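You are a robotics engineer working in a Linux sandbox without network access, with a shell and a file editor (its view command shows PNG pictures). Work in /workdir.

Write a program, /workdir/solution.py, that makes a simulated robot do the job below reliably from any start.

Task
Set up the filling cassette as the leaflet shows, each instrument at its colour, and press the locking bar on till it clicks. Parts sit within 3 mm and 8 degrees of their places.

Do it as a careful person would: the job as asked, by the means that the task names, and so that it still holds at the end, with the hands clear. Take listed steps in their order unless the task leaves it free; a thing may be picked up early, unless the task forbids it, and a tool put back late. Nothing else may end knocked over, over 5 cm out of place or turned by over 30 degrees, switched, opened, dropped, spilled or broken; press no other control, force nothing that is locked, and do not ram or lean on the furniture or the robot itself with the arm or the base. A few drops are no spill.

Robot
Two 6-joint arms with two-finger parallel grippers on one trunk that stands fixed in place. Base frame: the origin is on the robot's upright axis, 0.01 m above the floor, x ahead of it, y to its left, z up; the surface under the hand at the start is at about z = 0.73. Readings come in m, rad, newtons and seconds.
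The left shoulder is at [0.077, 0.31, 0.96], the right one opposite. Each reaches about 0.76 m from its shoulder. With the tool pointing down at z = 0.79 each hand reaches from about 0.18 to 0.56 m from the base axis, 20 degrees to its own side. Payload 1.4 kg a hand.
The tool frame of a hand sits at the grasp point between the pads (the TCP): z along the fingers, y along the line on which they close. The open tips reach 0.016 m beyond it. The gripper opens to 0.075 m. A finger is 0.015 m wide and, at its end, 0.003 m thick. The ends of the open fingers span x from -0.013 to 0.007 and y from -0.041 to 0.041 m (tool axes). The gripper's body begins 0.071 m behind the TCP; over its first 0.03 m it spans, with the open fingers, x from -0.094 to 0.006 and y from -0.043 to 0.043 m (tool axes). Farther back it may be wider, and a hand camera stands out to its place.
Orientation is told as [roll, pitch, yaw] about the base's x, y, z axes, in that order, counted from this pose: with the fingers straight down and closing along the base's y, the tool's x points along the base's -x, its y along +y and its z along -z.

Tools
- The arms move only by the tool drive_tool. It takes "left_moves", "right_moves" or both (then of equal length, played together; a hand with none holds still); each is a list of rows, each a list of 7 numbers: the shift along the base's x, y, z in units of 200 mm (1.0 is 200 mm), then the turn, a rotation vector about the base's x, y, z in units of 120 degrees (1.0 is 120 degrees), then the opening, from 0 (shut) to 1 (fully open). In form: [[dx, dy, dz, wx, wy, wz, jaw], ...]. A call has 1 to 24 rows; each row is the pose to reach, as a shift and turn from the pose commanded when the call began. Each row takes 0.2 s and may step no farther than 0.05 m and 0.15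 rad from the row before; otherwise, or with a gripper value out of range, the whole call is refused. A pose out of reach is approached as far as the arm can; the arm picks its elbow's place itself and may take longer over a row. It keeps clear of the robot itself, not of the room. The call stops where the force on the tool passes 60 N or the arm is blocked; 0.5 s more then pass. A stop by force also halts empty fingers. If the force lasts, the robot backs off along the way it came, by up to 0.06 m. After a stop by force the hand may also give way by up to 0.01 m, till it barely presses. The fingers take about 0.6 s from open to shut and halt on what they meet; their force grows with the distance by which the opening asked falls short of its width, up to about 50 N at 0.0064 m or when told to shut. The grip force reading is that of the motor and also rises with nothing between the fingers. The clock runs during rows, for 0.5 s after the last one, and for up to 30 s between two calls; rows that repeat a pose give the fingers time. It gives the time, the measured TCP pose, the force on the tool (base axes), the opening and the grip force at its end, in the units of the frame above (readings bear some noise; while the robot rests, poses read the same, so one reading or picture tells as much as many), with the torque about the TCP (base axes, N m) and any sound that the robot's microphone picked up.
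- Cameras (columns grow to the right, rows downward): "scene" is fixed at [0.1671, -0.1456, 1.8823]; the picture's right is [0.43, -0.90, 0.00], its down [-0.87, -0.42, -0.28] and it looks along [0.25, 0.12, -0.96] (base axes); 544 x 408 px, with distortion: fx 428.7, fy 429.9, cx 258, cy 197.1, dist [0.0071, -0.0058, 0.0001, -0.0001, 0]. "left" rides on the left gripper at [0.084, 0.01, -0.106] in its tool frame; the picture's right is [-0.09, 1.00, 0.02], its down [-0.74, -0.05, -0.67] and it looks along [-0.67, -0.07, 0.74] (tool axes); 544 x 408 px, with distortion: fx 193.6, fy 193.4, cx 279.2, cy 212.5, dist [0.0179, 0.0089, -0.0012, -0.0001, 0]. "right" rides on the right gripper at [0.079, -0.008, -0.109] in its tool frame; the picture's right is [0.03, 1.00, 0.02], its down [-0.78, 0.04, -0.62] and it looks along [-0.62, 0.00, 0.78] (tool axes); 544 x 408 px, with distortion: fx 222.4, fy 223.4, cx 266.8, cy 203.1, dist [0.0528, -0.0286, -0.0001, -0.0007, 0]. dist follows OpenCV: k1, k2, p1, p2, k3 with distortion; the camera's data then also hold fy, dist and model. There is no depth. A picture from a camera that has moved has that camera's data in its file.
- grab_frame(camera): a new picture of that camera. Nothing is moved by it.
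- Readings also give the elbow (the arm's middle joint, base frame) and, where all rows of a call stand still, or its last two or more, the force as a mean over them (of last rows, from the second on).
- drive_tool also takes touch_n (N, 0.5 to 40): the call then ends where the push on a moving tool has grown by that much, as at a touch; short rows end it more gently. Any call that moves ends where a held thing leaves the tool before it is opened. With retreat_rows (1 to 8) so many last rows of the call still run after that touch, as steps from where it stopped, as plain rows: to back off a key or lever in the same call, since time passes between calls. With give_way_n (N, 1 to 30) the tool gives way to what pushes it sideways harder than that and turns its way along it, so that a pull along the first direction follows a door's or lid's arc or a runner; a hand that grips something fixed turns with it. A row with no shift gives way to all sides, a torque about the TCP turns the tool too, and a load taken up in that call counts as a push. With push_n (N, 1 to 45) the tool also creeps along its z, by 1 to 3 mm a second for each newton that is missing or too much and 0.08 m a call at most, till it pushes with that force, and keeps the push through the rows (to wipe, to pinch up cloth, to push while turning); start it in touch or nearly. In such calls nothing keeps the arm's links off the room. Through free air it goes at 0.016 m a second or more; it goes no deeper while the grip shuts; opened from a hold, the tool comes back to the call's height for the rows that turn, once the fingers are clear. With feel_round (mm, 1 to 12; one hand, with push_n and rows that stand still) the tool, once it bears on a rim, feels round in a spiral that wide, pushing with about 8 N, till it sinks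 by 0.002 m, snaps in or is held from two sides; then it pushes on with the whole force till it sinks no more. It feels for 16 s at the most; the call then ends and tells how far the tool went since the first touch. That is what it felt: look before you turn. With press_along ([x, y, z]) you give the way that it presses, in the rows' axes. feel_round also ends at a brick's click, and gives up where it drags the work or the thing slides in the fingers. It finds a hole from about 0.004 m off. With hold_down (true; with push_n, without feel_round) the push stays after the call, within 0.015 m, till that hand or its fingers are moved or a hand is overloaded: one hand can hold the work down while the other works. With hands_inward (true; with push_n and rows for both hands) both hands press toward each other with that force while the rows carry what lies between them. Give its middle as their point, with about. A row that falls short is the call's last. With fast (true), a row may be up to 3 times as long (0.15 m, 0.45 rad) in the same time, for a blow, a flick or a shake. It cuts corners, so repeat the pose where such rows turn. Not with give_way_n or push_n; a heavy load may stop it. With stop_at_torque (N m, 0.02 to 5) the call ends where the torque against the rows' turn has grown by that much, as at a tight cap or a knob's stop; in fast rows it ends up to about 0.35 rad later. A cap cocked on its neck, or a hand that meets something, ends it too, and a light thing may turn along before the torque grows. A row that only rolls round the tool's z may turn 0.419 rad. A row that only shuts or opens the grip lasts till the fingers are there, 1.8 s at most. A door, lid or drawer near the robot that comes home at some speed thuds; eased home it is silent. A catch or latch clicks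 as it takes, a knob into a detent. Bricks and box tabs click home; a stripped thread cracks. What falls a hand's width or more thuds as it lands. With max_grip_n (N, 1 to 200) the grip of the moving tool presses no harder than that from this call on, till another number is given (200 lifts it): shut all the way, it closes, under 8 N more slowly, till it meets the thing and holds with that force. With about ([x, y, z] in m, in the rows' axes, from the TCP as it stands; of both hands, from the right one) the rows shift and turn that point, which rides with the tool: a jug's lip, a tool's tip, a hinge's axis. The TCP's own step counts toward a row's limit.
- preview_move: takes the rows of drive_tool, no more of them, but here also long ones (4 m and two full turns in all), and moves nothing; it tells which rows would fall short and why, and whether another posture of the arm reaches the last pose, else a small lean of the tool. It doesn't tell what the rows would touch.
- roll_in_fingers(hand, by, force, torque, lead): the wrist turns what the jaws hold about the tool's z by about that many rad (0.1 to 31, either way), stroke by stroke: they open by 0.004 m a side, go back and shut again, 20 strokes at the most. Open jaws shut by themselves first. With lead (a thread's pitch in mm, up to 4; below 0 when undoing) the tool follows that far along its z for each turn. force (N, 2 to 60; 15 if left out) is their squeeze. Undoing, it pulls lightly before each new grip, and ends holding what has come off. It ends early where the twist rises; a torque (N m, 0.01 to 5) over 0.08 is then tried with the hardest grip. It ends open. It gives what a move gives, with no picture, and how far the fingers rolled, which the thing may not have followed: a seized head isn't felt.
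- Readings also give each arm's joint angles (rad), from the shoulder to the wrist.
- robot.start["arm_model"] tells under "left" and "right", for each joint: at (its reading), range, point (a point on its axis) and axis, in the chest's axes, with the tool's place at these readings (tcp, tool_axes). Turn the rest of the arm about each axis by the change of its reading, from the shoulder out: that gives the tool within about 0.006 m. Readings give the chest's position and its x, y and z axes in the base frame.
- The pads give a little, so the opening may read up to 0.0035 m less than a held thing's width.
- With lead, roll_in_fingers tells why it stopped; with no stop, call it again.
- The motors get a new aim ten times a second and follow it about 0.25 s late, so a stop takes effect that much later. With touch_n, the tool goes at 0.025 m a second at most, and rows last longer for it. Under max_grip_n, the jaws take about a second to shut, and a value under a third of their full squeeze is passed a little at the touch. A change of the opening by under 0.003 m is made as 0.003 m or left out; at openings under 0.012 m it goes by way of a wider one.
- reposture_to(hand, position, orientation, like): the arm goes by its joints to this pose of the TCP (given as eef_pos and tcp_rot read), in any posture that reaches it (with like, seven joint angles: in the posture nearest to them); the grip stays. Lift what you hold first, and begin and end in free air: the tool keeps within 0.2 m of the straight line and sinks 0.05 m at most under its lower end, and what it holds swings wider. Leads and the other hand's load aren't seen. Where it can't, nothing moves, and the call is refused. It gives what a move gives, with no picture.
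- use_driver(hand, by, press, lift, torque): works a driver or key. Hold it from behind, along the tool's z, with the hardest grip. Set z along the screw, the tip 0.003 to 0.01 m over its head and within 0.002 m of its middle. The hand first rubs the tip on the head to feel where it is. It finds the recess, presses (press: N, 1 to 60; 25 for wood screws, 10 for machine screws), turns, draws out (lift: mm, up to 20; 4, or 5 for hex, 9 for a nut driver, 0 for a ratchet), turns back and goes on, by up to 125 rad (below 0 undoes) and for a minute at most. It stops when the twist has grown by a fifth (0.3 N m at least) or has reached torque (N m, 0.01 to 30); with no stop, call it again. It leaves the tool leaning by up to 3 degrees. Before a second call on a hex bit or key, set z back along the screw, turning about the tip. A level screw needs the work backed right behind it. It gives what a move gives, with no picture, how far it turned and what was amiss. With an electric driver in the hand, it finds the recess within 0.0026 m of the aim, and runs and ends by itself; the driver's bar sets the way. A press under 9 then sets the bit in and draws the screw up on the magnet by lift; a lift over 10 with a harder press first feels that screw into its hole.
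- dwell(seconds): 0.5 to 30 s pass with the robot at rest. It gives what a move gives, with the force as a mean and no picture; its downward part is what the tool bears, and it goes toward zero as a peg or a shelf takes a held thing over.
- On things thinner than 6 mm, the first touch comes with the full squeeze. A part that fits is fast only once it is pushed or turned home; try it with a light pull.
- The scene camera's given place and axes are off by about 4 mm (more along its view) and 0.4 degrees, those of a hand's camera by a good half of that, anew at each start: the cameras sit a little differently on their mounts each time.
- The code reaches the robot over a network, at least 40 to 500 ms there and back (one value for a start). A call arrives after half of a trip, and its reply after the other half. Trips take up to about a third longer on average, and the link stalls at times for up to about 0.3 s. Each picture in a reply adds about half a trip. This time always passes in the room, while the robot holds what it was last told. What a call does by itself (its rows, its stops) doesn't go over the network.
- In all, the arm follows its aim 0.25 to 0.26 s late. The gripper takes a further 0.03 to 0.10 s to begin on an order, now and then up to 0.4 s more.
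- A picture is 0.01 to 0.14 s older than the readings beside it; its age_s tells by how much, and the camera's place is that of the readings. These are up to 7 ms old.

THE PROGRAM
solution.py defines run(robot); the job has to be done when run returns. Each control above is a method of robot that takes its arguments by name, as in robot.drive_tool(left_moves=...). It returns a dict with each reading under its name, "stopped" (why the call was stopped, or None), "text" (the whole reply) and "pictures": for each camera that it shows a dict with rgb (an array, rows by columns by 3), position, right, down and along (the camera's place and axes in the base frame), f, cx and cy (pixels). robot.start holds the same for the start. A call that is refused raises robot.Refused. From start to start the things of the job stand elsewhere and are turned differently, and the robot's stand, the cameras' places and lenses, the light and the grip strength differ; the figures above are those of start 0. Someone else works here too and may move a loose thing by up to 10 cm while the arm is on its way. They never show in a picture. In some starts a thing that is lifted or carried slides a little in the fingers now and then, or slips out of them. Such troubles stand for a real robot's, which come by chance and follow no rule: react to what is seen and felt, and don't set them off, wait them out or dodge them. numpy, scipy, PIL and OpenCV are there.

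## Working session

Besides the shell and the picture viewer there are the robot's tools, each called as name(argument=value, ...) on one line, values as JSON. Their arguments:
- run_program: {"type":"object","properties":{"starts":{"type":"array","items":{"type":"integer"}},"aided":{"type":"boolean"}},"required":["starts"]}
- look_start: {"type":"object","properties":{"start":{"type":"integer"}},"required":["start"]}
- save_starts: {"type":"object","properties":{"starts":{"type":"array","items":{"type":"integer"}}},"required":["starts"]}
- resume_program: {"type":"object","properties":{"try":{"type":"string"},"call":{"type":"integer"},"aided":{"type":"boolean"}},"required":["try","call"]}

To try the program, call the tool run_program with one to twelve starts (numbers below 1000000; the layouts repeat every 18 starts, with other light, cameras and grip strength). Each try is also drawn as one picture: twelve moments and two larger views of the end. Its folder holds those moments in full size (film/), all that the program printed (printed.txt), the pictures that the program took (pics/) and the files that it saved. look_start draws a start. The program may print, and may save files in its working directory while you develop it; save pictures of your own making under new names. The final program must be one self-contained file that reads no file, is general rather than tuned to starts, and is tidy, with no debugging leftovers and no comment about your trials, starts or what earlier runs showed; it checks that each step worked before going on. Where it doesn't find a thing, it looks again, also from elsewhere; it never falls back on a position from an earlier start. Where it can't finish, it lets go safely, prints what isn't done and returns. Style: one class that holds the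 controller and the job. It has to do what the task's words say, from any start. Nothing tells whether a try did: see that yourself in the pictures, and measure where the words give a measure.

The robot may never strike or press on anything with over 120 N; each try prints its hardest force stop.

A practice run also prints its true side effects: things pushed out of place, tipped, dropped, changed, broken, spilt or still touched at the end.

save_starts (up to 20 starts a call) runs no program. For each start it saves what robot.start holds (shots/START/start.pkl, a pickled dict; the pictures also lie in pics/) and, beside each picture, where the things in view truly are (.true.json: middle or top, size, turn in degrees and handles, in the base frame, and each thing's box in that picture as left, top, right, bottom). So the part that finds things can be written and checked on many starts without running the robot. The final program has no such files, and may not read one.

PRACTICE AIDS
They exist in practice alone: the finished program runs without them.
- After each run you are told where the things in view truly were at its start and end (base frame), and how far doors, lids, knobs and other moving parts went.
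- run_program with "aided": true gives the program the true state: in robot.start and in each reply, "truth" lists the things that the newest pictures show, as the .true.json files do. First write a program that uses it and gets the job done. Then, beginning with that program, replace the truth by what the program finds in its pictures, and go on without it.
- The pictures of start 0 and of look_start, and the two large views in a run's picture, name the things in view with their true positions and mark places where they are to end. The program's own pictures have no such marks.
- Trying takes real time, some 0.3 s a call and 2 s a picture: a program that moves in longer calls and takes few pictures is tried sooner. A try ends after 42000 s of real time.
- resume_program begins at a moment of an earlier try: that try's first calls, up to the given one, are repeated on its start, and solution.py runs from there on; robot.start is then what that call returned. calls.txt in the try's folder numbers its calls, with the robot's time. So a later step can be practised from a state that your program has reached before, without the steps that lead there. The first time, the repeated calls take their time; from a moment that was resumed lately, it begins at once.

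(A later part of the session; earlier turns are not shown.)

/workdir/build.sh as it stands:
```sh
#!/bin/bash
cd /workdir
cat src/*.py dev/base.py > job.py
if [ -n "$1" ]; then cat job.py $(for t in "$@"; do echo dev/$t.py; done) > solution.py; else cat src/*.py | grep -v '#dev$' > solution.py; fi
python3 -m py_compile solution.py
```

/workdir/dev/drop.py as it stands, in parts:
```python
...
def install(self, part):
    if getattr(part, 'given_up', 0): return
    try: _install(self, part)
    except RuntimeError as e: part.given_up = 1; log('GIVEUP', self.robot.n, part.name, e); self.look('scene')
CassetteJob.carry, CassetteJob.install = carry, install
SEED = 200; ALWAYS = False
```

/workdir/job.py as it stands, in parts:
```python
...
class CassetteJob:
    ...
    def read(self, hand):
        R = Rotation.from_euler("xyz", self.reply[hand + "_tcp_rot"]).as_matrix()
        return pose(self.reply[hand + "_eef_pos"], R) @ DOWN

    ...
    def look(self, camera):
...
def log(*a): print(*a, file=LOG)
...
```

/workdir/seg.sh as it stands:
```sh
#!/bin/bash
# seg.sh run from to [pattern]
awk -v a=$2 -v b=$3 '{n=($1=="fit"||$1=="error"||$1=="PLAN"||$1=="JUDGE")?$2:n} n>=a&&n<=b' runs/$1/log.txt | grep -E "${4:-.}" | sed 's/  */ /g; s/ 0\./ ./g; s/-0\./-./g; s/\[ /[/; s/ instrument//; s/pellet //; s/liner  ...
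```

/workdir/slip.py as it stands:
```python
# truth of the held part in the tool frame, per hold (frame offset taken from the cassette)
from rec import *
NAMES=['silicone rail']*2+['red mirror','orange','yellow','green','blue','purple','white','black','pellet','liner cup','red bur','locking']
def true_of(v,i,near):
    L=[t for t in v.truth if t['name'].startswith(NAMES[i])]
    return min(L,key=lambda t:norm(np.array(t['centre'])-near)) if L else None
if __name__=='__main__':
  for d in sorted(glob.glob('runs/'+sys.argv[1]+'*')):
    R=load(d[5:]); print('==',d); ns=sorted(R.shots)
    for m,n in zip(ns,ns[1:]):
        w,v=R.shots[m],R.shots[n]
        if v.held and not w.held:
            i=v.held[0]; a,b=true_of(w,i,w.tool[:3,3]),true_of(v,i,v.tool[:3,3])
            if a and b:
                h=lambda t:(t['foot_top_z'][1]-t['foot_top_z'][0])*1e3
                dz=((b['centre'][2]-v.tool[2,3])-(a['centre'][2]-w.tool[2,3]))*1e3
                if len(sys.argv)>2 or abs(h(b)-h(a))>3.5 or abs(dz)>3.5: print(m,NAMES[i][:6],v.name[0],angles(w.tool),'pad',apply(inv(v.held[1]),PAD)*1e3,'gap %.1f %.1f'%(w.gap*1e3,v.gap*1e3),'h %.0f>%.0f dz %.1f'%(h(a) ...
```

run_program(starts=[28,29,31,20,22,19], aided=true)

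```text
start 28: the program ran to its end; ended at 323 s after 146 calls; force stops 0; side effects: none; picture: runs/021_start28/film.png
truly, at the start (base frame, m): filling cassette middle [0.506, -0.07, 0.756], turned 155.0 degrees; silicone rail middle [0.428, -0.379, 0.754], turned 80.0 degrees; silicone rail middle [0.468, -0.395, 0.754], turned 83.0 degrees; red mirror middle [0.517, 0.193, 0.759], turned -87.0 degrees; orange explorer middle [0.512, 0.28, 0.759], turned -87.0 degrees; yellow pocket probe middle [0.521, 0.135, 0.759], turned -87.0 degrees; green excavator middle [0.509, 0.338, 0.759], turned -87.0 degrees; blue plugger middle [0.514, 0.251, 0.759], turned -87.0 degrees; purple burnisher middle [0.52, 0.164, 0.759], turned -87.0 degrees; white liner applicator middle [0.511, 0.308, 0.759], turned -87.0 degrees; black composite paddle middle [0.516, 0.221, 0.759], turned -87.0 degrees; red bur stand middle [0.571, -0.355, 0.763], turned -131.0 degrees; liner cup middle [0.569, -0.42, 0.758], turned 60.0 degrees; pellet holder middle [0.563, -0.521, 0.762], turned 31.0 degrees; locking bar middle [0.511, -0.407, 0.754], turned 87.0 degrees; cream fittings tray middle [0.495, -0.406, 0.744], turned -93.0 degrees
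truly, at the end (base frame, m): filling cassette middle [0.506, -0.07, 0.756], turned 155.0 degrees; silicone rail middle [0.545, -0.044, 0.754], turned 155.0 degrees; silicone rail middle [0.511, -0.116, 0.754], turned 155.0 degrees; red mirror middle [0.517, 0.193, 0.759], turned -87.0 degrees; orange explorer middle [0.512, 0.28, 0.759], turned -87.0 degrees; yellow pocket probe middle [0.521, 0.135, 0.759], turned -87.0 degrees; green excavator middle [0.509, 0.338, 0.759], turned -87.0 degrees; blue plugger middle [0.514, 0.251, 0.759], turned -87.0 degrees; purple burnisher middle [0.52, 0.164, 0.759], turned -87.0 degrees; white liner applicator middle [0.511, 0.308, 0.759], turned -87.0 degrees; black composite paddle middle [0.516, 0.221, 0.759], turned -87.0 degrees; red bur stand middle [0.571, -0.355, 0.763], turned -131.0 degrees; liner cup middle [0.569, -0.42, 0.758], turned 60.0 degrees; pellet holder middle [0.563, -0.521, 0.762], turned 31.0 degrees; locking bar middle [0.511, -0.407, 0.754], turned 87.0 degrees; grey drying tray middle [0.515, 0.236, 0.751], turned -87.0 degrees

real 445 s, 146 calls, 50 pictures, not seated: ['red instrument', 'orange instrument', 'yellow instrument', 'green instrument', 'blue instrument', 'purple instrument', 'white instrument', 'black instrument', 'pellet holder', 'liner cup', 'bur stand', 'locking bar']

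start 29: the program ran to its end; ended at 276 s after 151 calls; force stops 0; side effects: none; picture: runs/021_start29/film.png
truly, at the start (base frame, m): filling cassette middle [0.479, -0.121, 0.749], turned 178.0 degrees; silicone rail middle [0.424, -0.468, 0.748], turned 92.0 degrees; silicone rail middle [0.478, -0.438, 0.748], turned 90.0 degrees; red mirror middle [0.495, 0.144, 0.752], turned -76.0 degrees; orange explorer middle [0.475, 0.226, 0.752], turned -76.0 degrees; yellow pocket probe middle [0.51, 0.09, 0.752], turned -76.0 degrees; green excavator middle [0.462, 0.28, 0.752], turned -76.0 degrees; blue plugger middle [0.482, 0.199, 0.752], turned -76.0 degrees; purple burnisher middle [0.503, 0.117, 0.752], turned -76.0 degrees; white liner applicator middle [0.469, 0.252, 0.752], turned -76.0 degrees; black composite paddle middle [0.489, 0.171, 0.752], turned -76.0 degrees; red bur stand middle [0.556, -0.377, 0.757], turned -91.0 degrees; liner cup middle [0.572, -0.449, 0.752], turned 16.0 degrees; pellet holder middle [0.552, -0.531, 0.755], turned 173.0 degrees; locking bar middle [0.51, -0.464, 0.748], turned 89.0 degrees; cream fittings tray middle [0.498, -0.454, 0.738], turned -94.0 degrees
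truly, at the end (base frame, m): filling cassette middle [0.479, -0.121, 0.749], turned 178.0 degrees; silicone rail middle [0.504, -0.083, 0.748], turned 178.0 degrees; silicone rail middle [0.501, -0.161, 0.748], turned 178.0 degrees; red mirror middle [0.495, 0.144, 0.752], turned -76.0 degrees; orange explorer middle [0.475, 0.226, 0.752], turned -76.0 degrees; yellow pocket probe middle [0.51, 0.09, 0.752], turned -76.0 degrees; green excavator middle [0.462, 0.28, 0.752], turned -76.0 degrees; blue plugger middle [0.482, 0.199, 0.752], turned -76.0 degrees; purple burnisher middle [0.503, 0.117, 0.752], turned -76.0 degrees; white liner applicator middle [0.469, 0.252, 0.752], turned -76.0 degrees; black composite paddle middle [0.489, 0.171, 0.752], turned -76.0 degrees; red bur stand middle [0.556, -0.377, 0.757], turned -91.0 degrees; liner cup middle [0.572, -0.449, 0.752], turned 16.0 degrees; pellet holder middle [0.552, -0.531, 0.755], turned 173.0 degrees; locking bar middle [0.51, -0.464, 0.748], turned 89.0 degrees; grey drying tray middle [0.486, 0.185, 0.745], turned -76.0 degrees

real 389 s, 151 calls, 53 pictures, not seated: ['red instrument', 'orange instrument', 'yellow instrument', 'green instrument', 'blue instrument', 'purple instrument', 'white instrument', 'black instrument', 'pellet holder', 'liner cup', 'bur stand', 'locking bar']

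start 31: the program ran to its end; ended at 253 s after 122 calls; force stops 0; side effects: none; picture: runs/021_start31/film.png
truly, at the start (base frame, m): filling cassette middle [0.456, -0.171, 0.75], turned -96.0 degrees; silicone rail middle [0.369, -0.463, 0.748], turned 81.0 degrees; silicone rail middle [0.42, -0.495, 0.748], turned 93.0 degrees; red mirror middle [0.459, 0.107, 0.753], turned -89.0 degrees; orange explorer middle [0.457, 0.195, 0.753], turned -89.0 degrees; yellow pocket probe middle [0.461, 0.049, 0.753], turned -89.0 degrees; green excavator middle [0.456, 0.253, 0.753], turned -89.0 degrees; blue plugger middle [0.458, 0.166, 0.753], turned -89.0 degrees; purple burnisher middle [0.46, 0.078, 0.753], turned -89.0 degrees; white liner applicator middle [0.456, 0.224, 0.753], turned -89.0 degrees; black composite paddle middle [0.459, 0.136, 0.753], turned -89.0 degrees; red bur stand middle [0.503, -0.401, 0.757], turned 92.0 degrees; liner cup middle [0.533, -0.474, 0.752], turned -78.0 degrees; pellet holder middle [0.51, -0.536, 0.756], turned -170.0 degrees; locking bar middle [0.469, -0.476, 0.748], turned 97.0 degrees; cream fittings tray middle [0.442, -0.482, 0.738], turned -89.0 degrees
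truly, at the end (base frame, m): filling cassette middle [0.456, -0.171, 0.75], turned -96.0 degrees; silicone rail middle [0.419, -0.142, 0.748], turned 84.0 degrees; silicone rail middle [0.499, -0.151, 0.748], turned 84.0 degrees; red mirror middle [0.459, 0.107, 0.753], turned -89.0 degrees; orange explorer middle [0.457, 0.195, 0.753], turned -89.0 degrees; yellow pocket probe middle [0.461, 0.049, 0.753], turned -89.0 degrees; green excavator middle [0.456, 0.253, 0.753], turned -89.0 degrees; blue plugger middle [0.458, 0.166, 0.753], turned -89.0 degrees; purple burnisher middle [0.46, 0.078, 0.753], turned -89.0 degrees; white liner applicator middle [0.456, 0.224, 0.753], turned -89.0 degrees; black composite paddle middle [0.459, 0.136, 0.753], turned -89.0 degrees; red bur stand middle [0.503, -0.401, 0.757], turned 92.0 degrees; liner cup middle [0.533, -0.474, 0.752], turned -78.0 degrees; pellet holder middle [0.51, -0.536, 0.756], turned -170.0 degrees; locking bar middle [0.469, -0.476, 0.748], turned 97.0 degrees; grey drying tray middle [0.458, 0.151, 0.745], turned -89.0 degrees

real 351 s, 122 calls, 46 pictures, not seated: ['red instrument', 'orange instrument', 'yellow instrument', 'green instrument', 'blue instrument', 'purple instrument', 'white instrument', 'black instrument', 'pellet holder', 'liner cup', 'bur stand', 'locking bar']

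start 20: the program ran to its end; ended at 334 s after 174 calls; force stops 0; side effects: none; picture: runs/021_start20/film.png
truly, at the start (base frame, m): filling cassette middle [0.469, 0.002, 0.753], turned -80.0 degrees; silicone rail middle [0.466, -0.325, 0.752], turned 108.0 degrees; silicone rail middle [0.507, -0.329, 0.752], turned 116.0 degrees; red mirror middle [0.457, 0.268, 0.756], turned -103.0 degrees; orange explorer middle [0.475, 0.347, 0.756], turned -103.0 degrees; yellow pocket probe middle [0.446, 0.216, 0.756], turned -103.0 degrees; green excavator middle [0.487, 0.399, 0.756], turned -103.0 degrees; blue plugger middle [0.469, 0.321, 0.756], turned -103.0 degrees; purple burnisher middle [0.451, 0.242, 0.756], turned -103.0 degrees; white liner applicator middle [0.481, 0.372, 0.756], turned -103.0 degrees; black composite paddle middle [0.463, 0.294, 0.756], turned -103.0 degrees; red bur stand middle [0.563, -0.217, 0.761], turned -148.0 degrees; liner cup middle [0.566, -0.283, 0.756], turned 128.0 degrees; pellet holder middle [0.605, -0.368, 0.759], turned -99.0 degrees; locking bar middle [0.535, -0.305, 0.752], turned 111.0 degrees; cream fittings tray middle [0.52, -0.311, 0.742], turned -69.0 degrees
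truly, at the end (base frame, m): filling cassette middle [0.469, 0.002, 0.753], turned -80.0 degrees; silicone rail middle [0.429, 0.018, 0.752], turned 99.0 degrees; silicone rail middle [0.502, 0.03, 0.752], turned -80.0 degrees; red mirror middle [0.457, 0.268, 0.756], turned -103.0 degrees; orange explorer middle [0.475, 0.347, 0.756], turned -103.0 degrees; yellow pocket probe middle [0.446, 0.216, 0.756], turned -103.0 degrees; green excavator middle [0.487, 0.399, 0.756], turned -103.0 degrees; blue plugger middle [0.469, 0.321, 0.756], turned -103.0 degrees; purple burnisher middle [0.451, 0.242, 0.756], turned -103.0 degrees; white liner applicator middle [0.481, 0.372, 0.756], turned -103.0 degrees; black composite paddle middle [0.463, 0.294, 0.756], turned -103.0 degrees; red bur stand middle [0.563, -0.217, 0.761], turned -148.0 degrees; liner cup middle [0.566, -0.283, 0.756], turned 128.0 degrees; pellet holder middle [0.605, -0.368, 0.759], turned -99.0 degrees; locking bar middle [0.535, -0.305, 0.752], turned 111.0 degrees; grey drying tray middle [0.466, 0.307, 0.749], turned -103.0 degrees

real 473 s, 174 calls, 60 pictures, not seated: ['red instrument', 'orange instrument', 'yellow instrument', 'green instrument', 'blue instrument', 'purple instrument', 'white instrument', 'black instrument', 'pellet holder', 'liner cup', 'bur stand', 'locking bar']

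start 22: the program ran to its end; ended at 258 s after 123 calls; force stops 0; side effects: none; picture: runs/021_start22/film.png
truly, at the start (base frame, m): filling cassette middle [0.505, -0.052, 0.76], turned -94.0 degrees; silicone rail middle [0.497, -0.378, 0.759], turned 106.0 degrees; silicone rail middle [0.534, -0.392, 0.759], turned -76.0 degrees; red mirror middle [0.51, 0.2, 0.763], turned -98.0 degrees; orange explorer middle [0.522, 0.283, 0.763], turned -98.0 degrees; yellow pocket probe middle [0.503, 0.145, 0.763], turned -98.0 degrees; green excavator middle [0.529, 0.338, 0.763], turned -98.0 degrees; blue plugger middle [0.518, 0.255, 0.763], turned -98.0 degrees; purple burnisher middle [0.514, 0.227, 0.763], turned 82.0 degrees; white liner applicator middle [0.525, 0.31, 0.763], turned -98.0 degrees; black composite paddle middle [0.506, 0.173, 0.763], turned 82.0 degrees; red bur stand middle [0.589, -0.282, 0.768], turned 37.0 degrees; liner cup middle [0.612, -0.35, 0.763], turned -16.0 degrees; pellet holder middle [0.661, -0.398, 0.766], turned -108.0 degrees; locking bar middle [0.574, -0.369, 0.759], turned 109.0 degrees; cream fittings tray middle [0.563, -0.367, 0.749], turned -73.0 degrees
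truly, at the end (base frame, m): filling cassette middle [0.505, -0.052, 0.76], turned -94.0 degrees; silicone rail middle [0.468, -0.027, 0.759], turned 87.0 degrees; silicone rail middle [0.545, -0.032, 0.759], turned -94.0 degrees; red mirror middle [0.51, 0.2, 0.763], turned -98.0 degrees; orange explorer middle [0.522, 0.283, 0.763], turned -98.0 degrees; yellow pocket probe middle [0.503, 0.145, 0.763], turned -98.0 degrees; green excavator middle [0.529, 0.338, 0.763], turned -98.0 degrees; blue plugger middle [0.518, 0.255, 0.763], turned -98.0 degrees; purple burnisher middle [0.514, 0.227, 0.763], turned 82.0 degrees; white liner applicator middle [0.525, 0.31, 0.763], turned -98.0 degrees; black composite paddle middle [0.506, 0.173, 0.763], turned 82.0 degrees; red bur stand middle [0.589, -0.282, 0.768], turned 37.0 degrees; liner cup middle [0.612, -0.35, 0.763], turned -16.0 degrees; pellet holder middle [0.661, -0.398, 0.766], turned -108.0 degrees; locking bar middle [0.574, -0.369, 0.759], turned 109.0 degrees; grey drying tray middle [0.516, 0.241, 0.756], turned -98.0 degrees

real 345 s, 123 calls, 44 pictures, not seated: ['red instrument', 'orange instrument', 'yellow instrument', 'green instrument', 'blue instrument', 'purple instrument', 'white instrument', 'black instrument', 'pellet holder', 'liner cup', 'bur stand', 'locking bar']

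start 19: the program ran to its end; ended at 270 s after 124 calls; force stops 0; side effects: none; picture: runs/021_start19/film.png
truly, at the start (base frame, m): filling cassette middle [0.45, 0.002, 0.751], turned -86.0 degrees; silicone rail middle [0.385, -0.34, 0.749], turned 97.0 degrees; silicone rail middle [0.416, -0.331, 0.749], turned -79.0 degrees; red mirror middle [0.427, 0.271, 0.754], turned -79.0 degrees; orange explorer middle [0.41, 0.362, 0.754], turned -79.0 degrees; yellow pocket probe middle [0.439, 0.211, 0.754], turned -79.0 degrees; green excavator middle [0.399, 0.421, 0.754], turned -79.0 degrees; blue plugger middle [0.416, 0.332, 0.754], turned -79.0 degrees; purple burnisher middle [0.433, 0.241, 0.754], turned -79.0 degrees; white liner applicator middle [0.405, 0.391, 0.754], turned -79.0 degrees; black composite paddle middle [0.422, 0.301, 0.754], turned -79.0 degrees; red bur stand middle [0.515, -0.25, 0.758], turned 154.0 degrees; liner cup middle [0.506, -0.304, 0.753], turned 144.0 degrees; pellet holder middle [0.529, -0.395, 0.756], turned 120.0 degrees; locking bar middle [0.471, -0.321, 0.749], turned 95.0 degrees; grey drying tray middle [0.419, 0.316, 0.746], turned -79.0 degrees
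truly, at the end (base frame, m): filling cassette middle [0.45, 0.002, 0.751], turned -86.0 degrees; silicone rail middle [0.407, 0.024, 0.749], turned 94.0 degrees; silicone rail middle [0.491, 0.031, 0.749], turned -86.0 degrees; red mirror middle [0.427, 0.271, 0.754], turned -79.0 degrees; orange explorer middle [0.41, 0.362, 0.754], turned -79.0 degrees; yellow pocket probe middle [0.439, 0.211, 0.754], turned -79.0 degrees; green excavator middle [0.399, 0.421, 0.754], turned -79.0 degrees; blue plugger middle [0.416, 0.332, 0.754], turned -79.0 degrees; purple burnisher middle [0.433, 0.241, 0.754], turned -79.0 degrees; white liner applicator middle [0.405, 0.391, 0.754], turned -79.0 degrees; black composite paddle middle [0.422, 0.301, 0.754], turned -79.0 degrees; red bur stand middle [0.515, -0.25, 0.758], turned 154.0 degrees; liner cup middle [0.506, -0.304, 0.753], turned 144.0 degrees; pellet holder middle [0.529, -0.395, 0.756], turned 120.0 degrees; locking bar middle [0.471, -0.321, 0.749], turned 95.0 degrees; cassette leaflet middle [0.71, 0.065, 0.865], turned -80.0 degrees

real 366 s, 124 calls, 45 pictures, not seated: ['red instrument', 'orange instrument', 'yellow instrument', 'green instrument', 'blue instrument', 'purple instrument', 'white instrument', 'black instrument', 'pellet holder', 'liner cup', 'bur stand', 'locking bar']
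```

```bash
cd /workdir && OMP_NUM_THREADS=1 python3 drops.py 021 | tr '\n' ' '; echo; for s in 28 29 20 31; do echo $s; ./seg.sh 021_start$s 50 200 | grep 'PLAN\|DROP' | cut -c1-135; done; cp -r src/* src_v6/
```

```text
== 021_start19   ok: rai rai == 021_start20   ok: rai t80! rai == 021_start22   ok: rai rai == 021_start28   ok: rai rai! == 021_start29   ok: rai == 021_start31   ok: rai rai 
28
DROP 59 rail
PLAN 65 rail right yaw 60 pitch 5 roll 2 > yaw 64 pitch 6 roll -0 cost .3 [. . 17.] 
PLAN 86 rail right yaw -11 pitch 20 roll -0 > yaw 64 pitch 20 roll -0 cost .6 [. -. 18.4] 
DROP 98 rail
PLAN 102 rail right yaw -58 pitch 20 roll 7 > yaw -26 pitch 24 roll -0 cost 1.1 [.1 . 12.9] 
PLAN 122 rail right yaw -58 pitch 20 roll 8 > yaw -26 pitch 25 roll -0 cost 1.3 [.2 -. 12.9] 
29
DROP 59 rail
PLAN 63 rail right yaw 55 pitch 5 roll 3 > yaw 86 pitch -1 roll 0 cost .3 [. -.3 16.7] 
PLAN 84 rail right yaw 1 pitch 5 roll -0 > yaw 86 pitch 5 roll -0 cost .2 [-. -. 16.7] 
PLAN 102 rail right yaw 6 pitch -15 roll -0 > yaw -4 pitch 44 roll -0 cost 8.7 [. 4.2 18.3] [ 418. -130. 761.4]
PLAN 124 rail right yaw -4 pitch 0 roll -0 > yaw 86 pitch 31 roll -0 cost 2.9 [-. 1.4 20.6] 
PLAN 126 rail right yaw -5 pitch 5 roll -0 > yaw 86 pitch 5 roll 0 cost .4 [-. -. 16.7] 
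20
DROP 57 rail
PLAN 61 rail right yaw 87 pitch 5 roll -12 > yaw 7 pitch 7 roll -0 cost 6.6 [-.2 4.6 9. ] [477.6 -58.3 765.3]
PLAN 81 rail right yaw -84 pitch -15 roll -0 > yaw 96 pitch 44 roll -0 cost 8.6 [-. 4.4 17.7] [465.9 52.4 762.4]
PLAN 111 rail left yaw -84 pitch 20 roll -0 > yaw 7 pitch 20 roll 0 cost .7 [. -. 17.8] 
PLAN 133 rail right yaw 16 pitch 5 roll 0 > yaw 7 pitch 5 roll -0 cost .1 [. -. 16.4] 
DROP 146 rail
PLAN 150 rail right yaw 12 pitch 5 roll -6 > yaw 7 pitch 5 roll -0 cost .4 [. -. 16.4] 
31
DROP 59 rail
PLAN 63 rail right yaw -2 pitch 5 roll -6 > yaw -5 pitch 5 roll 0 cost .1 [. -. 17.2] 
PLAN 84 rail right yaw -8 pitch 5 roll -0 > yaw -5 pitch 5 roll -0 cost .1 [. -. 17.2] 
DROP 96 rail
PLAN 100 rail right yaw -7 pitch 10 roll 6 > yaw -5 pitch 10 roll -0 cost .3 [. . 17.7] 
```

```bash
cd /workdir && sed -i 's/SEED = 200/SEED = 300/' dev/drop.py && python3 - <<'EOF'
s=open('dev/drop.py').read()
s=s.replace("log('GIVEUP', self.robot.n, part.name, e); self.look('scene')","log('GIVEUP', self.robot.n, part.name, e); self.look('scene'); raise")
open('dev/drop.py','w').write(s)
EOF
./build.sh full drop
```

```text
(no output)
```

run_program(starts=[25,26,24,30,32,34,35,27], aided=true)

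```text
start 25: the program ran to its end; ended at 452 s after 228 calls; force stops 0; side effects: none; picture: runs/022_start25/film.png
truly, at the start (base frame, m): filling cassette middle [0.358, 0.003, 0.761], turned -87.0 degrees; silicone rail middle [0.311, -0.283, 0.759], turned 91.0 degrees; silicone rail middle [0.355, -0.279, 0.759], turned 87.0 degrees; red mirror middle [0.393, 0.281, 0.764], turned -85.0 degrees; orange explorer middle [0.396, 0.253, 0.764], turned -85.0 degrees; yellow pocket probe middle [0.398, 0.225, 0.764], turned -85.0 degrees; green excavator middle [0.381, 0.421, 0.764], turned -85.0 degrees; blue plugger middle [0.388, 0.338, 0.764], turned -85.0 degrees; purple burnisher middle [0.386, 0.366, 0.764], turned -85.0 degrees; white liner applicator middle [0.383, 0.393, 0.764], turned -85.0 degrees; black composite paddle middle [0.391, 0.309, 0.764], turned -85.0 degrees; red bur stand middle [0.456, -0.222, 0.768], turned 116.0 degrees; liner cup middle [0.442, -0.269, 0.763], turned 9.0 degrees; pellet holder middle [0.446, -0.388, 0.767], turned -39.0 degrees; locking bar middle [0.382, -0.286, 0.759], turned -94.0 degrees; grey drying tray middle [0.389, 0.323, 0.757], turned -85.0 degrees
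truly, at the end (base frame, m): filling cassette middle [0.358, 0.003, 0.761], turned -87.0 degrees; silicone rail middle [0.311, -0.283, 0.759], turned 91.0 degrees; silicone rail middle [0.354, -0.034, 0.772], turned -176.0 degrees; red mirror middle [0.393, 0.281, 0.764], turned -85.0 degrees; orange explorer middle [0.396, 0.253, 0.764], turned -85.0 degrees; yellow pocket probe middle [0.398, 0.225, 0.764], turned -85.0 degrees; green excavator middle [0.381, 0.421, 0.764], turned -85.0 degrees; blue plugger middle [0.388, 0.338, 0.764], turned -85.0 degrees; purple burnisher middle [0.386, 0.366, 0.764], turned -85.0 degrees; white liner applicator middle [0.383, 0.393, 0.764], turned -85.0 degrees; black composite paddle middle [0.391, 0.309, 0.764], turned -85.0 degrees; red bur stand middle [0.456, -0.222, 0.768], turned 116.0 degrees; liner cup middle [0.442, -0.269, 0.763], turned 9.0 degrees; pellet holder middle [0.446, -0.388, 0.767], turned -39.0 degrees; locking bar middle [0.379, -0.286, 0.759], turned -92.0 degrees; cream fittings tray middle [0.385, -0.3, 0.749], turned -91.0 degrees
Stopped: no grip brings the rail to its place. Not done: rail, rail, red instrument, orange instrument, yellow instrument, green instrument, blue instrument, purple instrument, white instrument, black instrument, pellet holder, liner cup, bur stand, locking bar.
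real 658 s, 228 calls, 78 pictures, not seated: ['rail', 'rail', 'red instrument', 'orange instrument', 'yellow instrument', 'green instrument', 'blue instrument', 'purple instrument', 'white instrument', 'black instrument', 'pellet holder', 'liner cup', 'bur stand', 'locking bar']

start 26: the program ran to its end; ended at 900 s after 443 calls; force stops 0; side effects: none; picture: runs/022_start26/film.png
truly, at the start (base frame, m): filling cassette middle [0.441, -0.083, 0.749], turned -84.0 degrees; silicone rail middle [0.374, -0.419, 0.747], turned -94.0 degrees; silicone rail middle [0.437, -0.398, 0.747], turned 82.0 degrees; red mirror middle [0.397, 0.192, 0.753], turned -79.0 degrees; orange explorer middle [0.38, 0.281, 0.753], turned -79.0 degrees; yellow pocket probe middle [0.41, 0.131, 0.753], turned -79.0 degrees; green excavator middle [0.368, 0.342, 0.753], turned -79.0 degrees; blue plugger middle [0.386, 0.251, 0.753], turned -79.0 degrees; purple burnisher middle [0.404, 0.162, 0.753], turned -79.0 degrees; white liner applicator middle [0.374, 0.311, 0.753], turned -79.0 degrees; black composite paddle middle [0.392, 0.221, 0.753], turned -79.0 degrees; red bur stand middle [0.53, -0.35, 0.757], turned 116.0 degrees; liner cup middle [0.519, -0.409, 0.751], turned -52.0 degrees; pellet holder middle [0.531, -0.476, 0.755], turned -56.0 degrees; locking bar middle [0.471, -0.411, 0.747], turned 84.0 degrees; grey drying tray middle [0.389, 0.236, 0.744], turned -79.0 degrees
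truly, at the end (base frame, m): filling cassette middle [0.441, -0.083, 0.749], turned -84.0 degrees; silicone rail middle [0.396, -0.063, 0.748], turned -84.0 degrees; silicone rail middle [0.48, -0.053, 0.748], turned 96.0 degrees; red mirror middle [0.426, 0.038, 0.753], turned -84.0 degrees; orange explorer middle [0.43, 0.01, 0.753], turned -84.0 degrees; yellow pocket probe middle [0.433, -0.018, 0.753], turned -84.0 degrees; green excavator middle [0.437, -0.045, 0.753], turned -84.0 degrees; blue plugger middle [0.44, -0.072, 0.753], turned -83.0 degrees; purple burnisher middle [0.442, -0.099, 0.753], turned 96.0 degrees; white liner applicator middle [0.446, -0.126, 0.753], turned 96.0 degrees; black composite paddle middle [0.449, -0.153, 0.753], turned -84.0 degrees; red bur stand middle [0.53, -0.35, 0.757], turned 116.0 degrees; liner cup middle [0.519, -0.409, 0.751], turned -52.0 degrees; pellet holder middle [0.413, -0.304, 0.749], turned 46.0 degrees; locking bar middle [0.471, -0.411, 0.747], turned 84.0 degrees; cassette leaflet middle [0.793, -0.109, 0.863], turned -67.0 degrees
Stopped: the pellet holder is not in the fingers. Not done: pellet holder, liner cup, bur stand, locking bar.
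real 1200 s, 443 calls, 142 pictures, not seated: ['pellet holder', 'liner cup', 'bur stand', 'locking bar']

start 24: the program ran to its end; ended at 1165 s after 778 calls; force stops 0; side effects: none; picture: runs/022_start24/film.png
truly, at the start (base frame, m): filling cassette middle [0.527, -0.026, 0.761], turned -83.0 degrees; silicone rail middle [0.463, -0.393, 0.759], turned 100.0 degrees; silicone rail middle [0.494, -0.381, 0.759], turned 98.0 degrees; red mirror middle [0.5, 0.244, 0.764], turned -92.0 degrees; orange explorer middle [0.504, 0.335, 0.764], turned -92.0 degrees; yellow pocket probe middle [0.498, 0.184, 0.764], turned -92.0 degrees; green excavator middle [0.506, 0.395, 0.764], turned -92.0 degrees; blue plugger middle [0.503, 0.305, 0.764], turned -92.0 degrees; purple burnisher middle [0.505, 0.364, 0.764], turned 88.0 degrees; white liner applicator middle [0.499, 0.214, 0.764], turned 88.0 degrees; black composite paddle middle [0.501, 0.274, 0.764], turned -92.0 degrees; red bur stand middle [0.582, -0.289, 0.768], turned 151.0 degrees; liner cup middle [0.591, -0.36, 0.763], turned -59.0 degrees; pellet holder middle [0.616, -0.434, 0.767], turned 88.0 degrees; locking bar middle [0.54, -0.353, 0.759], turned 103.0 degrees; cream fittings tray middle [0.525, -0.366, 0.748], turned -73.0 degrees
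truly, at the end (base frame, m): filling cassette middle [0.528, -0.026, 0.761], turned -84.0 degrees; silicone rail middle [0.484, -0.006, 0.759], turned 96.0 degrees; silicone rail middle [0.567, 0.003, 0.759], turned 96.0 degrees; red mirror middle [0.513, 0.092, 0.764], turned -83.0 degrees; orange explorer middle [0.518, 0.066, 0.764], turned -83.0 degrees; yellow pocket probe middle [0.519, 0.039, 0.764], turned -84.0 degrees; green excavator middle [0.522, 0.012, 0.764], turned -84.0 degrees; blue plugger middle [0.527, -0.015, 0.764], turned -84.0 degrees; purple burnisher middle [0.53, -0.043, 0.764], turned 96.0 degrees; white liner applicator middle [0.532, -0.068, 0.764], turned 96.0 degrees; black composite paddle middle [0.536, -0.096, 0.764], turned -83.0 degrees; red bur stand middle [0.598, -0.14, 0.768], turned 96.0 degrees; liner cup middle [0.538, -0.148, 0.763], turned 54.0 degrees; pellet holder middle [0.479, -0.154, 0.767], turned 134.0 degrees; locking bar middle [0.525, -0.001, 0.78], turned 96.0 degrees; cream fittings tray middle [0.525, -0.366, 0.748], turned -73.0 degrees
The cassette is set up, and the locking bar has clicked.
real 1616 s, 778 calls, 245 pictures, not seated: []

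start 30: the program ran to its end; ended at 1550 s after 785 calls; force stops 0; side effects: none; picture: runs/022_start30/film.png
truly, at the start (base frame, m): filling cassette middle [0.524, -0.045, 0.758], turned 11.0 degrees; silicone rail middle [0.473, -0.393, 0.757], turned -81.0 degrees; silicone rail middle [0.524, -0.37, 0.757], turned 84.0 degrees; red mirror middle [0.511, 0.163, 0.761], turned -95.0 degrees; orange explorer middle [0.518, 0.244, 0.761], turned -95.0 degrees; yellow pocket probe middle [0.507, 0.11, 0.761], turned -95.0 degrees; green excavator middle [0.522, 0.296, 0.761], turned -95.0 degrees; blue plugger middle [0.516, 0.217, 0.761], turned -95.0 degrees; purple burnisher middle [0.509, 0.137, 0.761], turned -95.0 degrees; white liner applicator middle [0.52, 0.27, 0.761], turned -95.0 degrees; black composite paddle middle [0.514, 0.19, 0.761], turned -95.0 degrees; red bur stand middle [0.613, -0.296, 0.765], turned -54.0 degrees; liner cup middle [0.62, -0.412, 0.761], turned -109.0 degrees; pellet holder middle [0.593, -0.477, 0.764], turned -145.0 degrees; locking bar middle [0.56, -0.371, 0.757], turned 87.0 degrees; cream fittings tray middle [0.546, -0.383, 0.747], turned -93.0 degrees
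truly, at the end (base frame, m): filling cassette middle [0.524, -0.045, 0.758], turned 11.0 degrees; silicone rail middle [0.51, -0.085, 0.756], turned 11.0 degrees; silicone rail middle [0.495, -0.012, 0.756], turned 11.0 degrees; red mirror middle [0.42, -0.065, 0.761], turned -169.0 degrees; orange explorer middle [0.443, -0.06, 0.761], turned -169.0 degrees; yellow pocket probe middle [0.467, -0.055, 0.761], turned -168.0 degrees; green excavator middle [0.49, -0.05, 0.761], turned 11.0 degrees; blue plugger middle [0.514, -0.046, 0.761], turned -169.0 degrees; purple burnisher middle [0.538, -0.04, 0.761], turned -169.0 degrees; white liner applicator middle [0.562, -0.037, 0.761], turned 12.0 degrees; black composite paddle middle [0.585, -0.031, 0.761], turned 11.0 degrees; red bur stand middle [0.621, 0.026, 0.765], turned 11.0 degrees; liner cup middle [0.631, -0.027, 0.76], turned -94.0 degrees; pellet holder middle [0.641, -0.078, 0.763], turned -139.0 degrees; locking bar middle [0.503, -0.049, 0.775], turned -169.0 degrees; cream fittings tray middle [0.546, -0.383, 0.747], turned -93.0 degrees
The cassette is set up, and the locking bar has clicked.
real 1988 s, 785 calls, 244 pictures, not seated: []

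start 32: the program ran to its end; ended at 1469 s after 739 calls; force stops 0; side effects: none; picture: runs/022_start32/film.png
truly, at the start (base frame, m): filling cassette middle [0.439, -0.115, 0.754], turned -84.0 degrees; silicone rail middle [0.39, -0.447, 0.752], turned -102.0 degrees; silicone rail middle [0.43, -0.435, 0.752], turned 77.0 degrees; red mirror middle [0.412, 0.15, 0.757], turned -82.0 degrees; orange explorer middle [0.4, 0.238, 0.757], turned -82.0 degrees; yellow pocket probe middle [0.421, 0.092, 0.757], turned -82.0 degrees; green excavator middle [0.404, 0.209, 0.757], turned 98.0 degrees; blue plugger middle [0.392, 0.296, 0.757], turned 98.0 degrees; purple burnisher middle [0.416, 0.121, 0.757], turned -82.0 degrees; white liner applicator middle [0.408, 0.179, 0.757], turned -82.0 degrees; black composite paddle middle [0.396, 0.267, 0.757], turned -82.0 degrees; red bur stand middle [0.529, -0.378, 0.761], turned 101.0 degrees; liner cup middle [0.524, -0.444, 0.756], turned 173.0 degrees; pellet holder middle [0.501, -0.53, 0.76], turned 8.0 degrees; locking bar middle [0.469, -0.452, 0.752], turned 80.0 degrees; grey drying tray middle [0.406, 0.194, 0.749], turned -82.0 degrees
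truly, at the end (base frame, m): filling cassette middle [0.439, -0.115, 0.754], turned -84.0 degrees; silicone rail middle [0.396, -0.095, 0.752], turned -84.0 degrees; silicone rail middle [0.477, -0.086, 0.752], turned 96.0 degrees; red mirror middle [0.426, 0.002, 0.757], turned -84.0 degrees; orange explorer middle [0.43, -0.025, 0.757], turned -84.0 degrees; yellow pocket probe middle [0.433, -0.05, 0.757], turned -84.0 degrees; green excavator middle [0.435, -0.077, 0.757], turned 96.0 degrees; blue plugger middle [0.437, -0.103, 0.757], turned 96.0 degrees; purple burnisher middle [0.441, -0.13, 0.757], turned -84.0 degrees; white liner applicator middle [0.445, -0.156, 0.757], turned -84.0 degrees; black composite paddle middle [0.445, -0.183, 0.757], turned -84.0 degrees; liner cup middle [0.449, -0.233, 0.756], turned -106.0 degrees; pellet holder middle [0.391, -0.24, 0.76], turned 60.0 degrees; locking bar middle [0.437, -0.09, 0.773], turned 96.0 degrees; cream fittings tray middle [0.453, -0.449, 0.741], turned -100.0 degrees; grey drying tray middle [0.406, 0.197, 0.749], turned -82.0 degrees
The cassette is set up, and the locking bar has clicked.
real 1977 s, 739 calls, 232 pictures, not seated: []

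start 34: the program ran to its end; ended at 772 s after 406 calls; force stops 0; side effects: none; picture: runs/022_start34/film.png
truly, at the start (base frame, m): filling cassette middle [0.393, -0.106, 0.753], turned -88.0 degrees; silicone rail middle [0.305, -0.424, 0.751], turned 91.0 degrees; silicone rail middle [0.347, -0.399, 0.751], turned 93.0 degrees; red mirror middle [0.378, 0.154, 0.756], turned -91.0 degrees; orange explorer middle [0.382, 0.275, 0.756], turned 89.0 degrees; yellow pocket probe middle [0.377, 0.093, 0.756], turned -91.0 degrees; green excavator middle [0.382, 0.306, 0.756], turned -91.0 degrees; blue plugger middle [0.38, 0.215, 0.756], turned -91.0 degrees; purple burnisher middle [0.378, 0.123, 0.756], turned -91.0 degrees; white liner applicator middle [0.381, 0.246, 0.756], turned 89.0 degrees; black composite paddle middle [0.379, 0.184, 0.756], turned -91.0 degrees; red bur stand middle [0.441, -0.352, 0.76], turned 92.0 degrees; liner cup middle [0.458, -0.422, 0.755], turned -148.0 degrees; pellet holder middle [0.448, -0.476, 0.758], turned 180.0 degrees; locking bar middle [0.396, -0.433, 0.751], turned 94.0 degrees; grey drying tray middle [0.38, 0.199, 0.748], turned -91.0 degrees
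truly, at the end (base frame, m): filling cassette middle [0.393, -0.108, 0.753], turned -88.0 degrees; silicone rail middle [0.349, -0.085, 0.751], turned 92.0 degrees; silicone rail middle [0.434, -0.081, 0.751], turned 92.0 degrees; red mirror middle [0.388, 0.013, 0.756], turned -87.0 degrees; orange explorer middle [0.388, -0.014, 0.756], turned -87.0 degrees; yellow pocket probe middle [0.389, -0.041, 0.756], turned -87.0 degrees; green excavator middle [0.39, -0.07, 0.756], turned -87.0 degrees; blue plugger middle [0.393, -0.096, 0.756], turned -87.0 degrees; purple burnisher middle [0.382, 0.06, 0.74], turned -92.0 degrees; white liner applicator middle [0.381, 0.246, 0.756], turned 89.0 degrees; black composite paddle middle [0.38, 0.184, 0.756], turned -91.0 degrees; red bur stand middle [0.441, -0.352, 0.76], turned 92.0 degrees; liner cup middle [0.458, -0.422, 0.755], turned -148.0 degrees; pellet holder middle [0.448, -0.476, 0.758], turned 180.0 degrees; locking bar middle [0.396, -0.433, 0.751], turned 94.0 degrees; cream fittings tray middle [0.388, -0.42, 0.739], turned -87.0 degrees
Stopped: the fingers met something on their way down. Not done: purple instrument, white instrument, black instrument, pellet holder, liner cup, bur stand, locking bar.
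real 1023 s, 406 calls, 118 pictures, not seated: ['purple instrument', 'white instrument', 'black instrument', 'pellet holder', 'liner cup', 'bur stand', 'locking bar']

start 35: the program ran to its end; ended at 1210 s after 746 calls; force stops 0; side effects: none; picture: runs/022_start35/film.png
truly, at the start (base frame, m): filling cassette middle [0.468, -0.118, 0.768], turned -85.0 degrees; silicone rail middle [0.429, -0.41, 0.767], turned 102.0 degrees; silicone rail middle [0.478, -0.425, 0.767], turned 93.0 degrees; red mirror middle [0.449, 0.17, 0.772], turned -95.0 degrees; orange explorer middle [0.457, 0.258, 0.772], turned -95.0 degrees; yellow pocket probe middle [0.445, 0.109, 0.772], turned -95.0 degrees; green excavator middle [0.463, 0.319, 0.772], turned -95.0 degrees; blue plugger middle [0.455, 0.229, 0.772], turned -95.0 degrees; purple burnisher middle [0.46, 0.288, 0.772], turned 85.0 degrees; white liner applicator middle [0.447, 0.14, 0.772], turned 85.0 degrees; black composite paddle middle [0.452, 0.199, 0.772], turned -95.0 degrees; red bur stand middle [0.559, -0.34, 0.776], turned 87.0 degrees; liner cup middle [0.574, -0.389, 0.771], turned -20.0 degrees; pellet holder middle [0.56, -0.497, 0.774], turned -76.0 degrees; locking bar middle [0.509, -0.414, 0.767], turned 96.0 degrees; cream fittings tray middle [0.494, -0.415, 0.756], turned -84.0 degrees
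truly, at the end (base frame, m): filling cassette middle [0.472, -0.118, 0.768], turned -101.0 degrees; silicone rail middle [0.437, -0.085, 0.766], turned 79.0 degrees; silicone rail middle [0.518, -0.102, 0.766], turned 79.0 degrees; red mirror middle [0.495, -0.001, 0.771], turned -102.0 degrees; orange explorer middle [0.491, -0.027, 0.771], turned 78.0 degrees; yellow pocket probe middle [0.486, -0.053, 0.771], turned -102.0 degrees; green excavator middle [0.479, -0.08, 0.771], turned -102.0 degrees; blue plugger middle [0.473, -0.106, 0.771], turned -102.0 degrees; purple burnisher middle [0.468, -0.133, 0.771], turned 78.0 degrees; white liner applicator middle [0.464, -0.159, 0.771], turned 78.0 degrees; black composite paddle middle [0.458, -0.186, 0.771], turned -102.0 degrees; red bur stand middle [0.504, -0.247, 0.776], turned -102.0 degrees; liner cup middle [0.445, -0.236, 0.771], turned -157.0 degrees; pellet holder middle [0.388, -0.224, 0.774], turned -25.0 degrees; locking bar middle [0.477, -0.093, 0.788], turned 79.0 degrees; cream fittings tray middle [0.493, -0.417, 0.756], turned -84.0 degrees
The cassette is set up, and the locking bar has clicked.
real 1633 s, 746 calls, 227 pictures, not seated: []

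start 27: the program ran to its end; ended at 842 s after 450 calls; force stops 0; side effects: none; picture: runs/022_start27/film.png
truly, at the start (base frame, m): filling cassette middle [0.494, -0.132, 0.753], turned -95.0 degrees; silicone rail middle [0.435, -0.427, 0.752], turned 90.0 degrees; silicone rail middle [0.49, -0.421, 0.752], turned 87.0 degrees; red mirror middle [0.498, 0.126, 0.756], turned -87.0 degrees; orange explorer middle [0.492, 0.266, 0.756], turned -87.0 degrees; yellow pocket probe middle [0.502, 0.07, 0.756], turned -87.0 degrees; green excavator middle [0.495, 0.21, 0.756], turned -87.0 degrees; blue plugger middle [0.496, 0.182, 0.756], turned -87.0 degrees; purple burnisher middle [0.5, 0.098, 0.756], turned -87.0 degrees; white liner applicator middle [0.493, 0.237, 0.756], turned -87.0 degrees; black composite paddle middle [0.498, 0.153, 0.756], turned -87.0 degrees; red bur stand middle [0.594, -0.361, 0.761], turned 99.0 degrees; liner cup middle [0.596, -0.449, 0.756], turned 13.0 degrees; pellet holder middle [0.57, -0.399, 0.759], turned 164.0 degrees; locking bar middle [0.523, -0.413, 0.752], turned -95.0 degrees; cream fittings tray middle [0.516, -0.423, 0.742], turned -93.0 degrees
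truly, at the end (base frame, m): filling cassette middle [0.494, -0.132, 0.753], turned -95.0 degrees; silicone rail middle [0.458, -0.105, 0.752], turned 85.0 degrees; silicone rail middle [0.535, -0.113, 0.752], turned 85.0 degrees; red mirror middle [0.503, -0.021, 0.756], turned -95.0 degrees; orange explorer middle [0.503, -0.046, 0.756], turned 84.0 degrees; yellow pocket probe middle [0.5, -0.071, 0.756], turned -95.0 degrees; green excavator middle [0.497, -0.096, 0.756], turned -95.0 degrees; blue plugger middle [0.495, -0.122, 0.756], turned -95.0 degrees; purple burnisher middle [0.492, -0.147, 0.756], turned -95.0 degrees; white liner applicator middle [0.492, 0.037, 0.741], turned -90.0 degrees; black composite paddle middle [0.498, 0.153, 0.756], turned -87.0 degrees; red bur stand middle [0.594, -0.361, 0.761], turned 99.0 degrees; liner cup middle [0.596, -0.449, 0.756], turned 13.0 degrees; pellet holder middle [0.57, -0.399, 0.759], turned 164.0 degrees; locking bar middle [0.523, -0.413, 0.752], turned -95.0 degrees; cream fittings tray middle [0.516, -0.423, 0.742], turned -93.0 degrees
Stopped: the fingers met something on their way down. Not done: white instrument, black instrument, pellet holder, liner cup, bur stand, locking bar.
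real 1083 s, 450 calls, 128 pictures, not seated: ['white instrument', 'black instrument', 'pellet holder', 'liner cup', 'bur stand', 'locking bar']
```

```bash
cd /workdir && OMP_NUM_THREADS=1 python3 drops.py 022 | cut -c1-190; for s in 34 27; do echo $s; tac runs/022_start$s/log.txt | sed '/^DROP/q' | tac | grep 'PLAN\|at grasp\|ROOM' | cut -c1-100 | head -9; done; echo 25; grep 'PLAN\|SETB' runs/022_start25/log.txt | cut -c1-140 | head -14
```

```text
== 022_start24
  ok: rai rai blu pel lin bur t90! loc
== 022_start25
  62 rail [133 37 24] y3 t179 SffRRdRRd!115no grip SffRd!144no grip SffRd!no grip SffRd!no grip SffRd!no grip 
  ok:
== 022_start26
  366 pellet [205 -48 17] y130 t90 SSSSfSSfP!392not in SSSfP!400not where SSSfPP!has moved SfP!not where !a pose SfR!not in 
  ok: rai gre pur whi
== 022_start27
  338 white  [-174 -17 5] y5 t23 SfP!354fingers m SfP!373fingers m SfP!fingers m SfP!fingers m SfP!fingers m SfP!fingers m 
  ok: rai rai ora yel blu
== 022_start30
  ok: red ora gre! whi!!! bla lin bur t90 loc
== 022_start32
  ok: rai red! ora whi bla pel t90! lin bur t90 loc
== 022_start34
  275 purple [-157 -5 6] y176 t56 SfPP!293fingers m SfPPP!316fingers m SfPP!fingers m SfPP!fingers m SfPP!fingers m SfPP!fingers m 
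  ok: rai rai ora
== 022_start35
  ok: rai t90! red ora yel blu pel lin bur t90 loc
34
PLAN 277 purple instrument right yaw 0 pitch 15 roll 0 > yaw 4 pitch 15 roll -0 cost 2.8 [0. 0. 4.] 
PLAN 280 purple instrument right yaw 0 pitch 20 roll -0 > yaw 4 pitch 20 roll -0 cost 6.0 [-21.2   0
   at grasp [-0.7 -1.1  7.4  0.5  0.1  3.5]
PLAN 298 purple instrument right yaw 0 pitch 20 roll 0 > yaw 4 pitch 20 roll -0 cost 3.2 [0.  0.  4.
PLAN 301 purple instrument right yaw 1 pitch 20 roll -0 > yaw 4 pitch 20 roll -0 cost 5.1 [-13.7   0
PLAN 303 purple instrument right yaw -0 pitch 25 roll 0 > yaw 4 pitch 25 roll -0 cost 6.2 [-21.2   0
   at grasp [  0.5  -0.8   7.2 -11.4  -2.9   2.8]
PLAN 321 purple instrument right yaw 0 pitch 20 roll 0 > yaw 4 pitch 20 roll -0 cost 3.3 [0.  0.  4.
PLAN 324 purple instrument right yaw -0 pitch 25 roll 0 > yaw 4 pitch 25 roll -0 cost 8.4 [-13.7   0
27
PLAN 340 white instrument right yaw -1 pitch 20 roll 0 > yaw -5 pitch 20 roll 0 cost 1.6 [0.  0.  4.
   at grasp [-0.   0.1  6.4 -1.8 -0.2  1.1]
PLAN 359 white instrument right yaw 0 pitch 20 roll 0 > yaw -5 pitch 20 roll 0 cost 1.9 [0.  0.  4.8
   at grasp [-0.9 -0.3  5.7 -1.4  1.5  2.6]
PLAN 378 white instrument right yaw 0 pitch 25 roll 0 > yaw -5 pitch 25 roll 0 cost 2.3 [0.  0.  5.1
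   at grasp [-0.4 -0.1  5.9 -4.  -0.2  1.6]
PLAN 396 white instrument right yaw 0 pitch 30 roll 0 > yaw -5 pitch 30 roll 0 cost 2.2 [0.  0.  5.4
   at grasp [ 0.2 -1.7  6.2 -7.8 -4.   1.6]
PLAN 413 white instrument right yaw 0 pitch 25 roll 0 > yaw -5 pitch 25 roll 0 cost 2.3 [0.  0.  5.1
25
PLAN 49 rail right yaw -5 pitch 5 roll -0 > yaw 1 pitch 5 roll -0 cost 0.1 [ 0.   0.  16.9] 
SETBACK 62 dropped for a test
PLAN 66 rail right yaw 95 pitch 10 roll -0 > yaw 1 pitch 10 roll 48 cost 4.1 [25.4 -0.   9.5] [346.5  68.1 785.4]
PLAN 68 rail right yaw -85 pitch 0 roll -0 > yaw 1 pitch 0 roll -0 cost 4.3 [-25.4   0.   10.6] [346.6  17.6 787.3]
PLAN 90 rail left yaw 1 pitch 0 roll 0 > yaw 1 pitch 0 roll -48 cost 2.7 [-0.   0.  10.6] [346.5  19.1 785.4]
PLAN 93 rail left yaw 1 pitch 0 roll 0 > yaw 1 pitch -0 roll -48 cost 2.7 [ 0.   0.  10.6] [346.   68.1 785.3]
SETBACK 115 no grip brings the rail to its place
PLAN 119 rail right yaw 1 pitch 5 roll -0 > yaw 1 pitch 5 roll 48 cost 2.8 [-0.  0. 10.] [347.2  68.2 784. ]
SETBACK 144 no grip brings the rail to its place
PLAN 149 rail right yaw -1 pitch 15 roll -0 > yaw 1 pitch 15 roll 48 cost 3.0 [-0. -0.  9.] [345.6  18.8 785.6]
SETBACK 171 no grip brings the rail to its place
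PLAN 175 rail right yaw 1 pitch 5 roll 0 > yaw 1 pitch 5 roll 48 cost 2.7 [ 0.  0. 10.] [346.5  68.1 785.7]
SETBACK 198 no grip brings the rail to its place
PLAN 203 rail right yaw 0 pitch 15 roll -0 > yaw 1 pitch 15 roll 48 cost 3.0 [-0.  0.  9.] [347.4 -58.  785.7]
```

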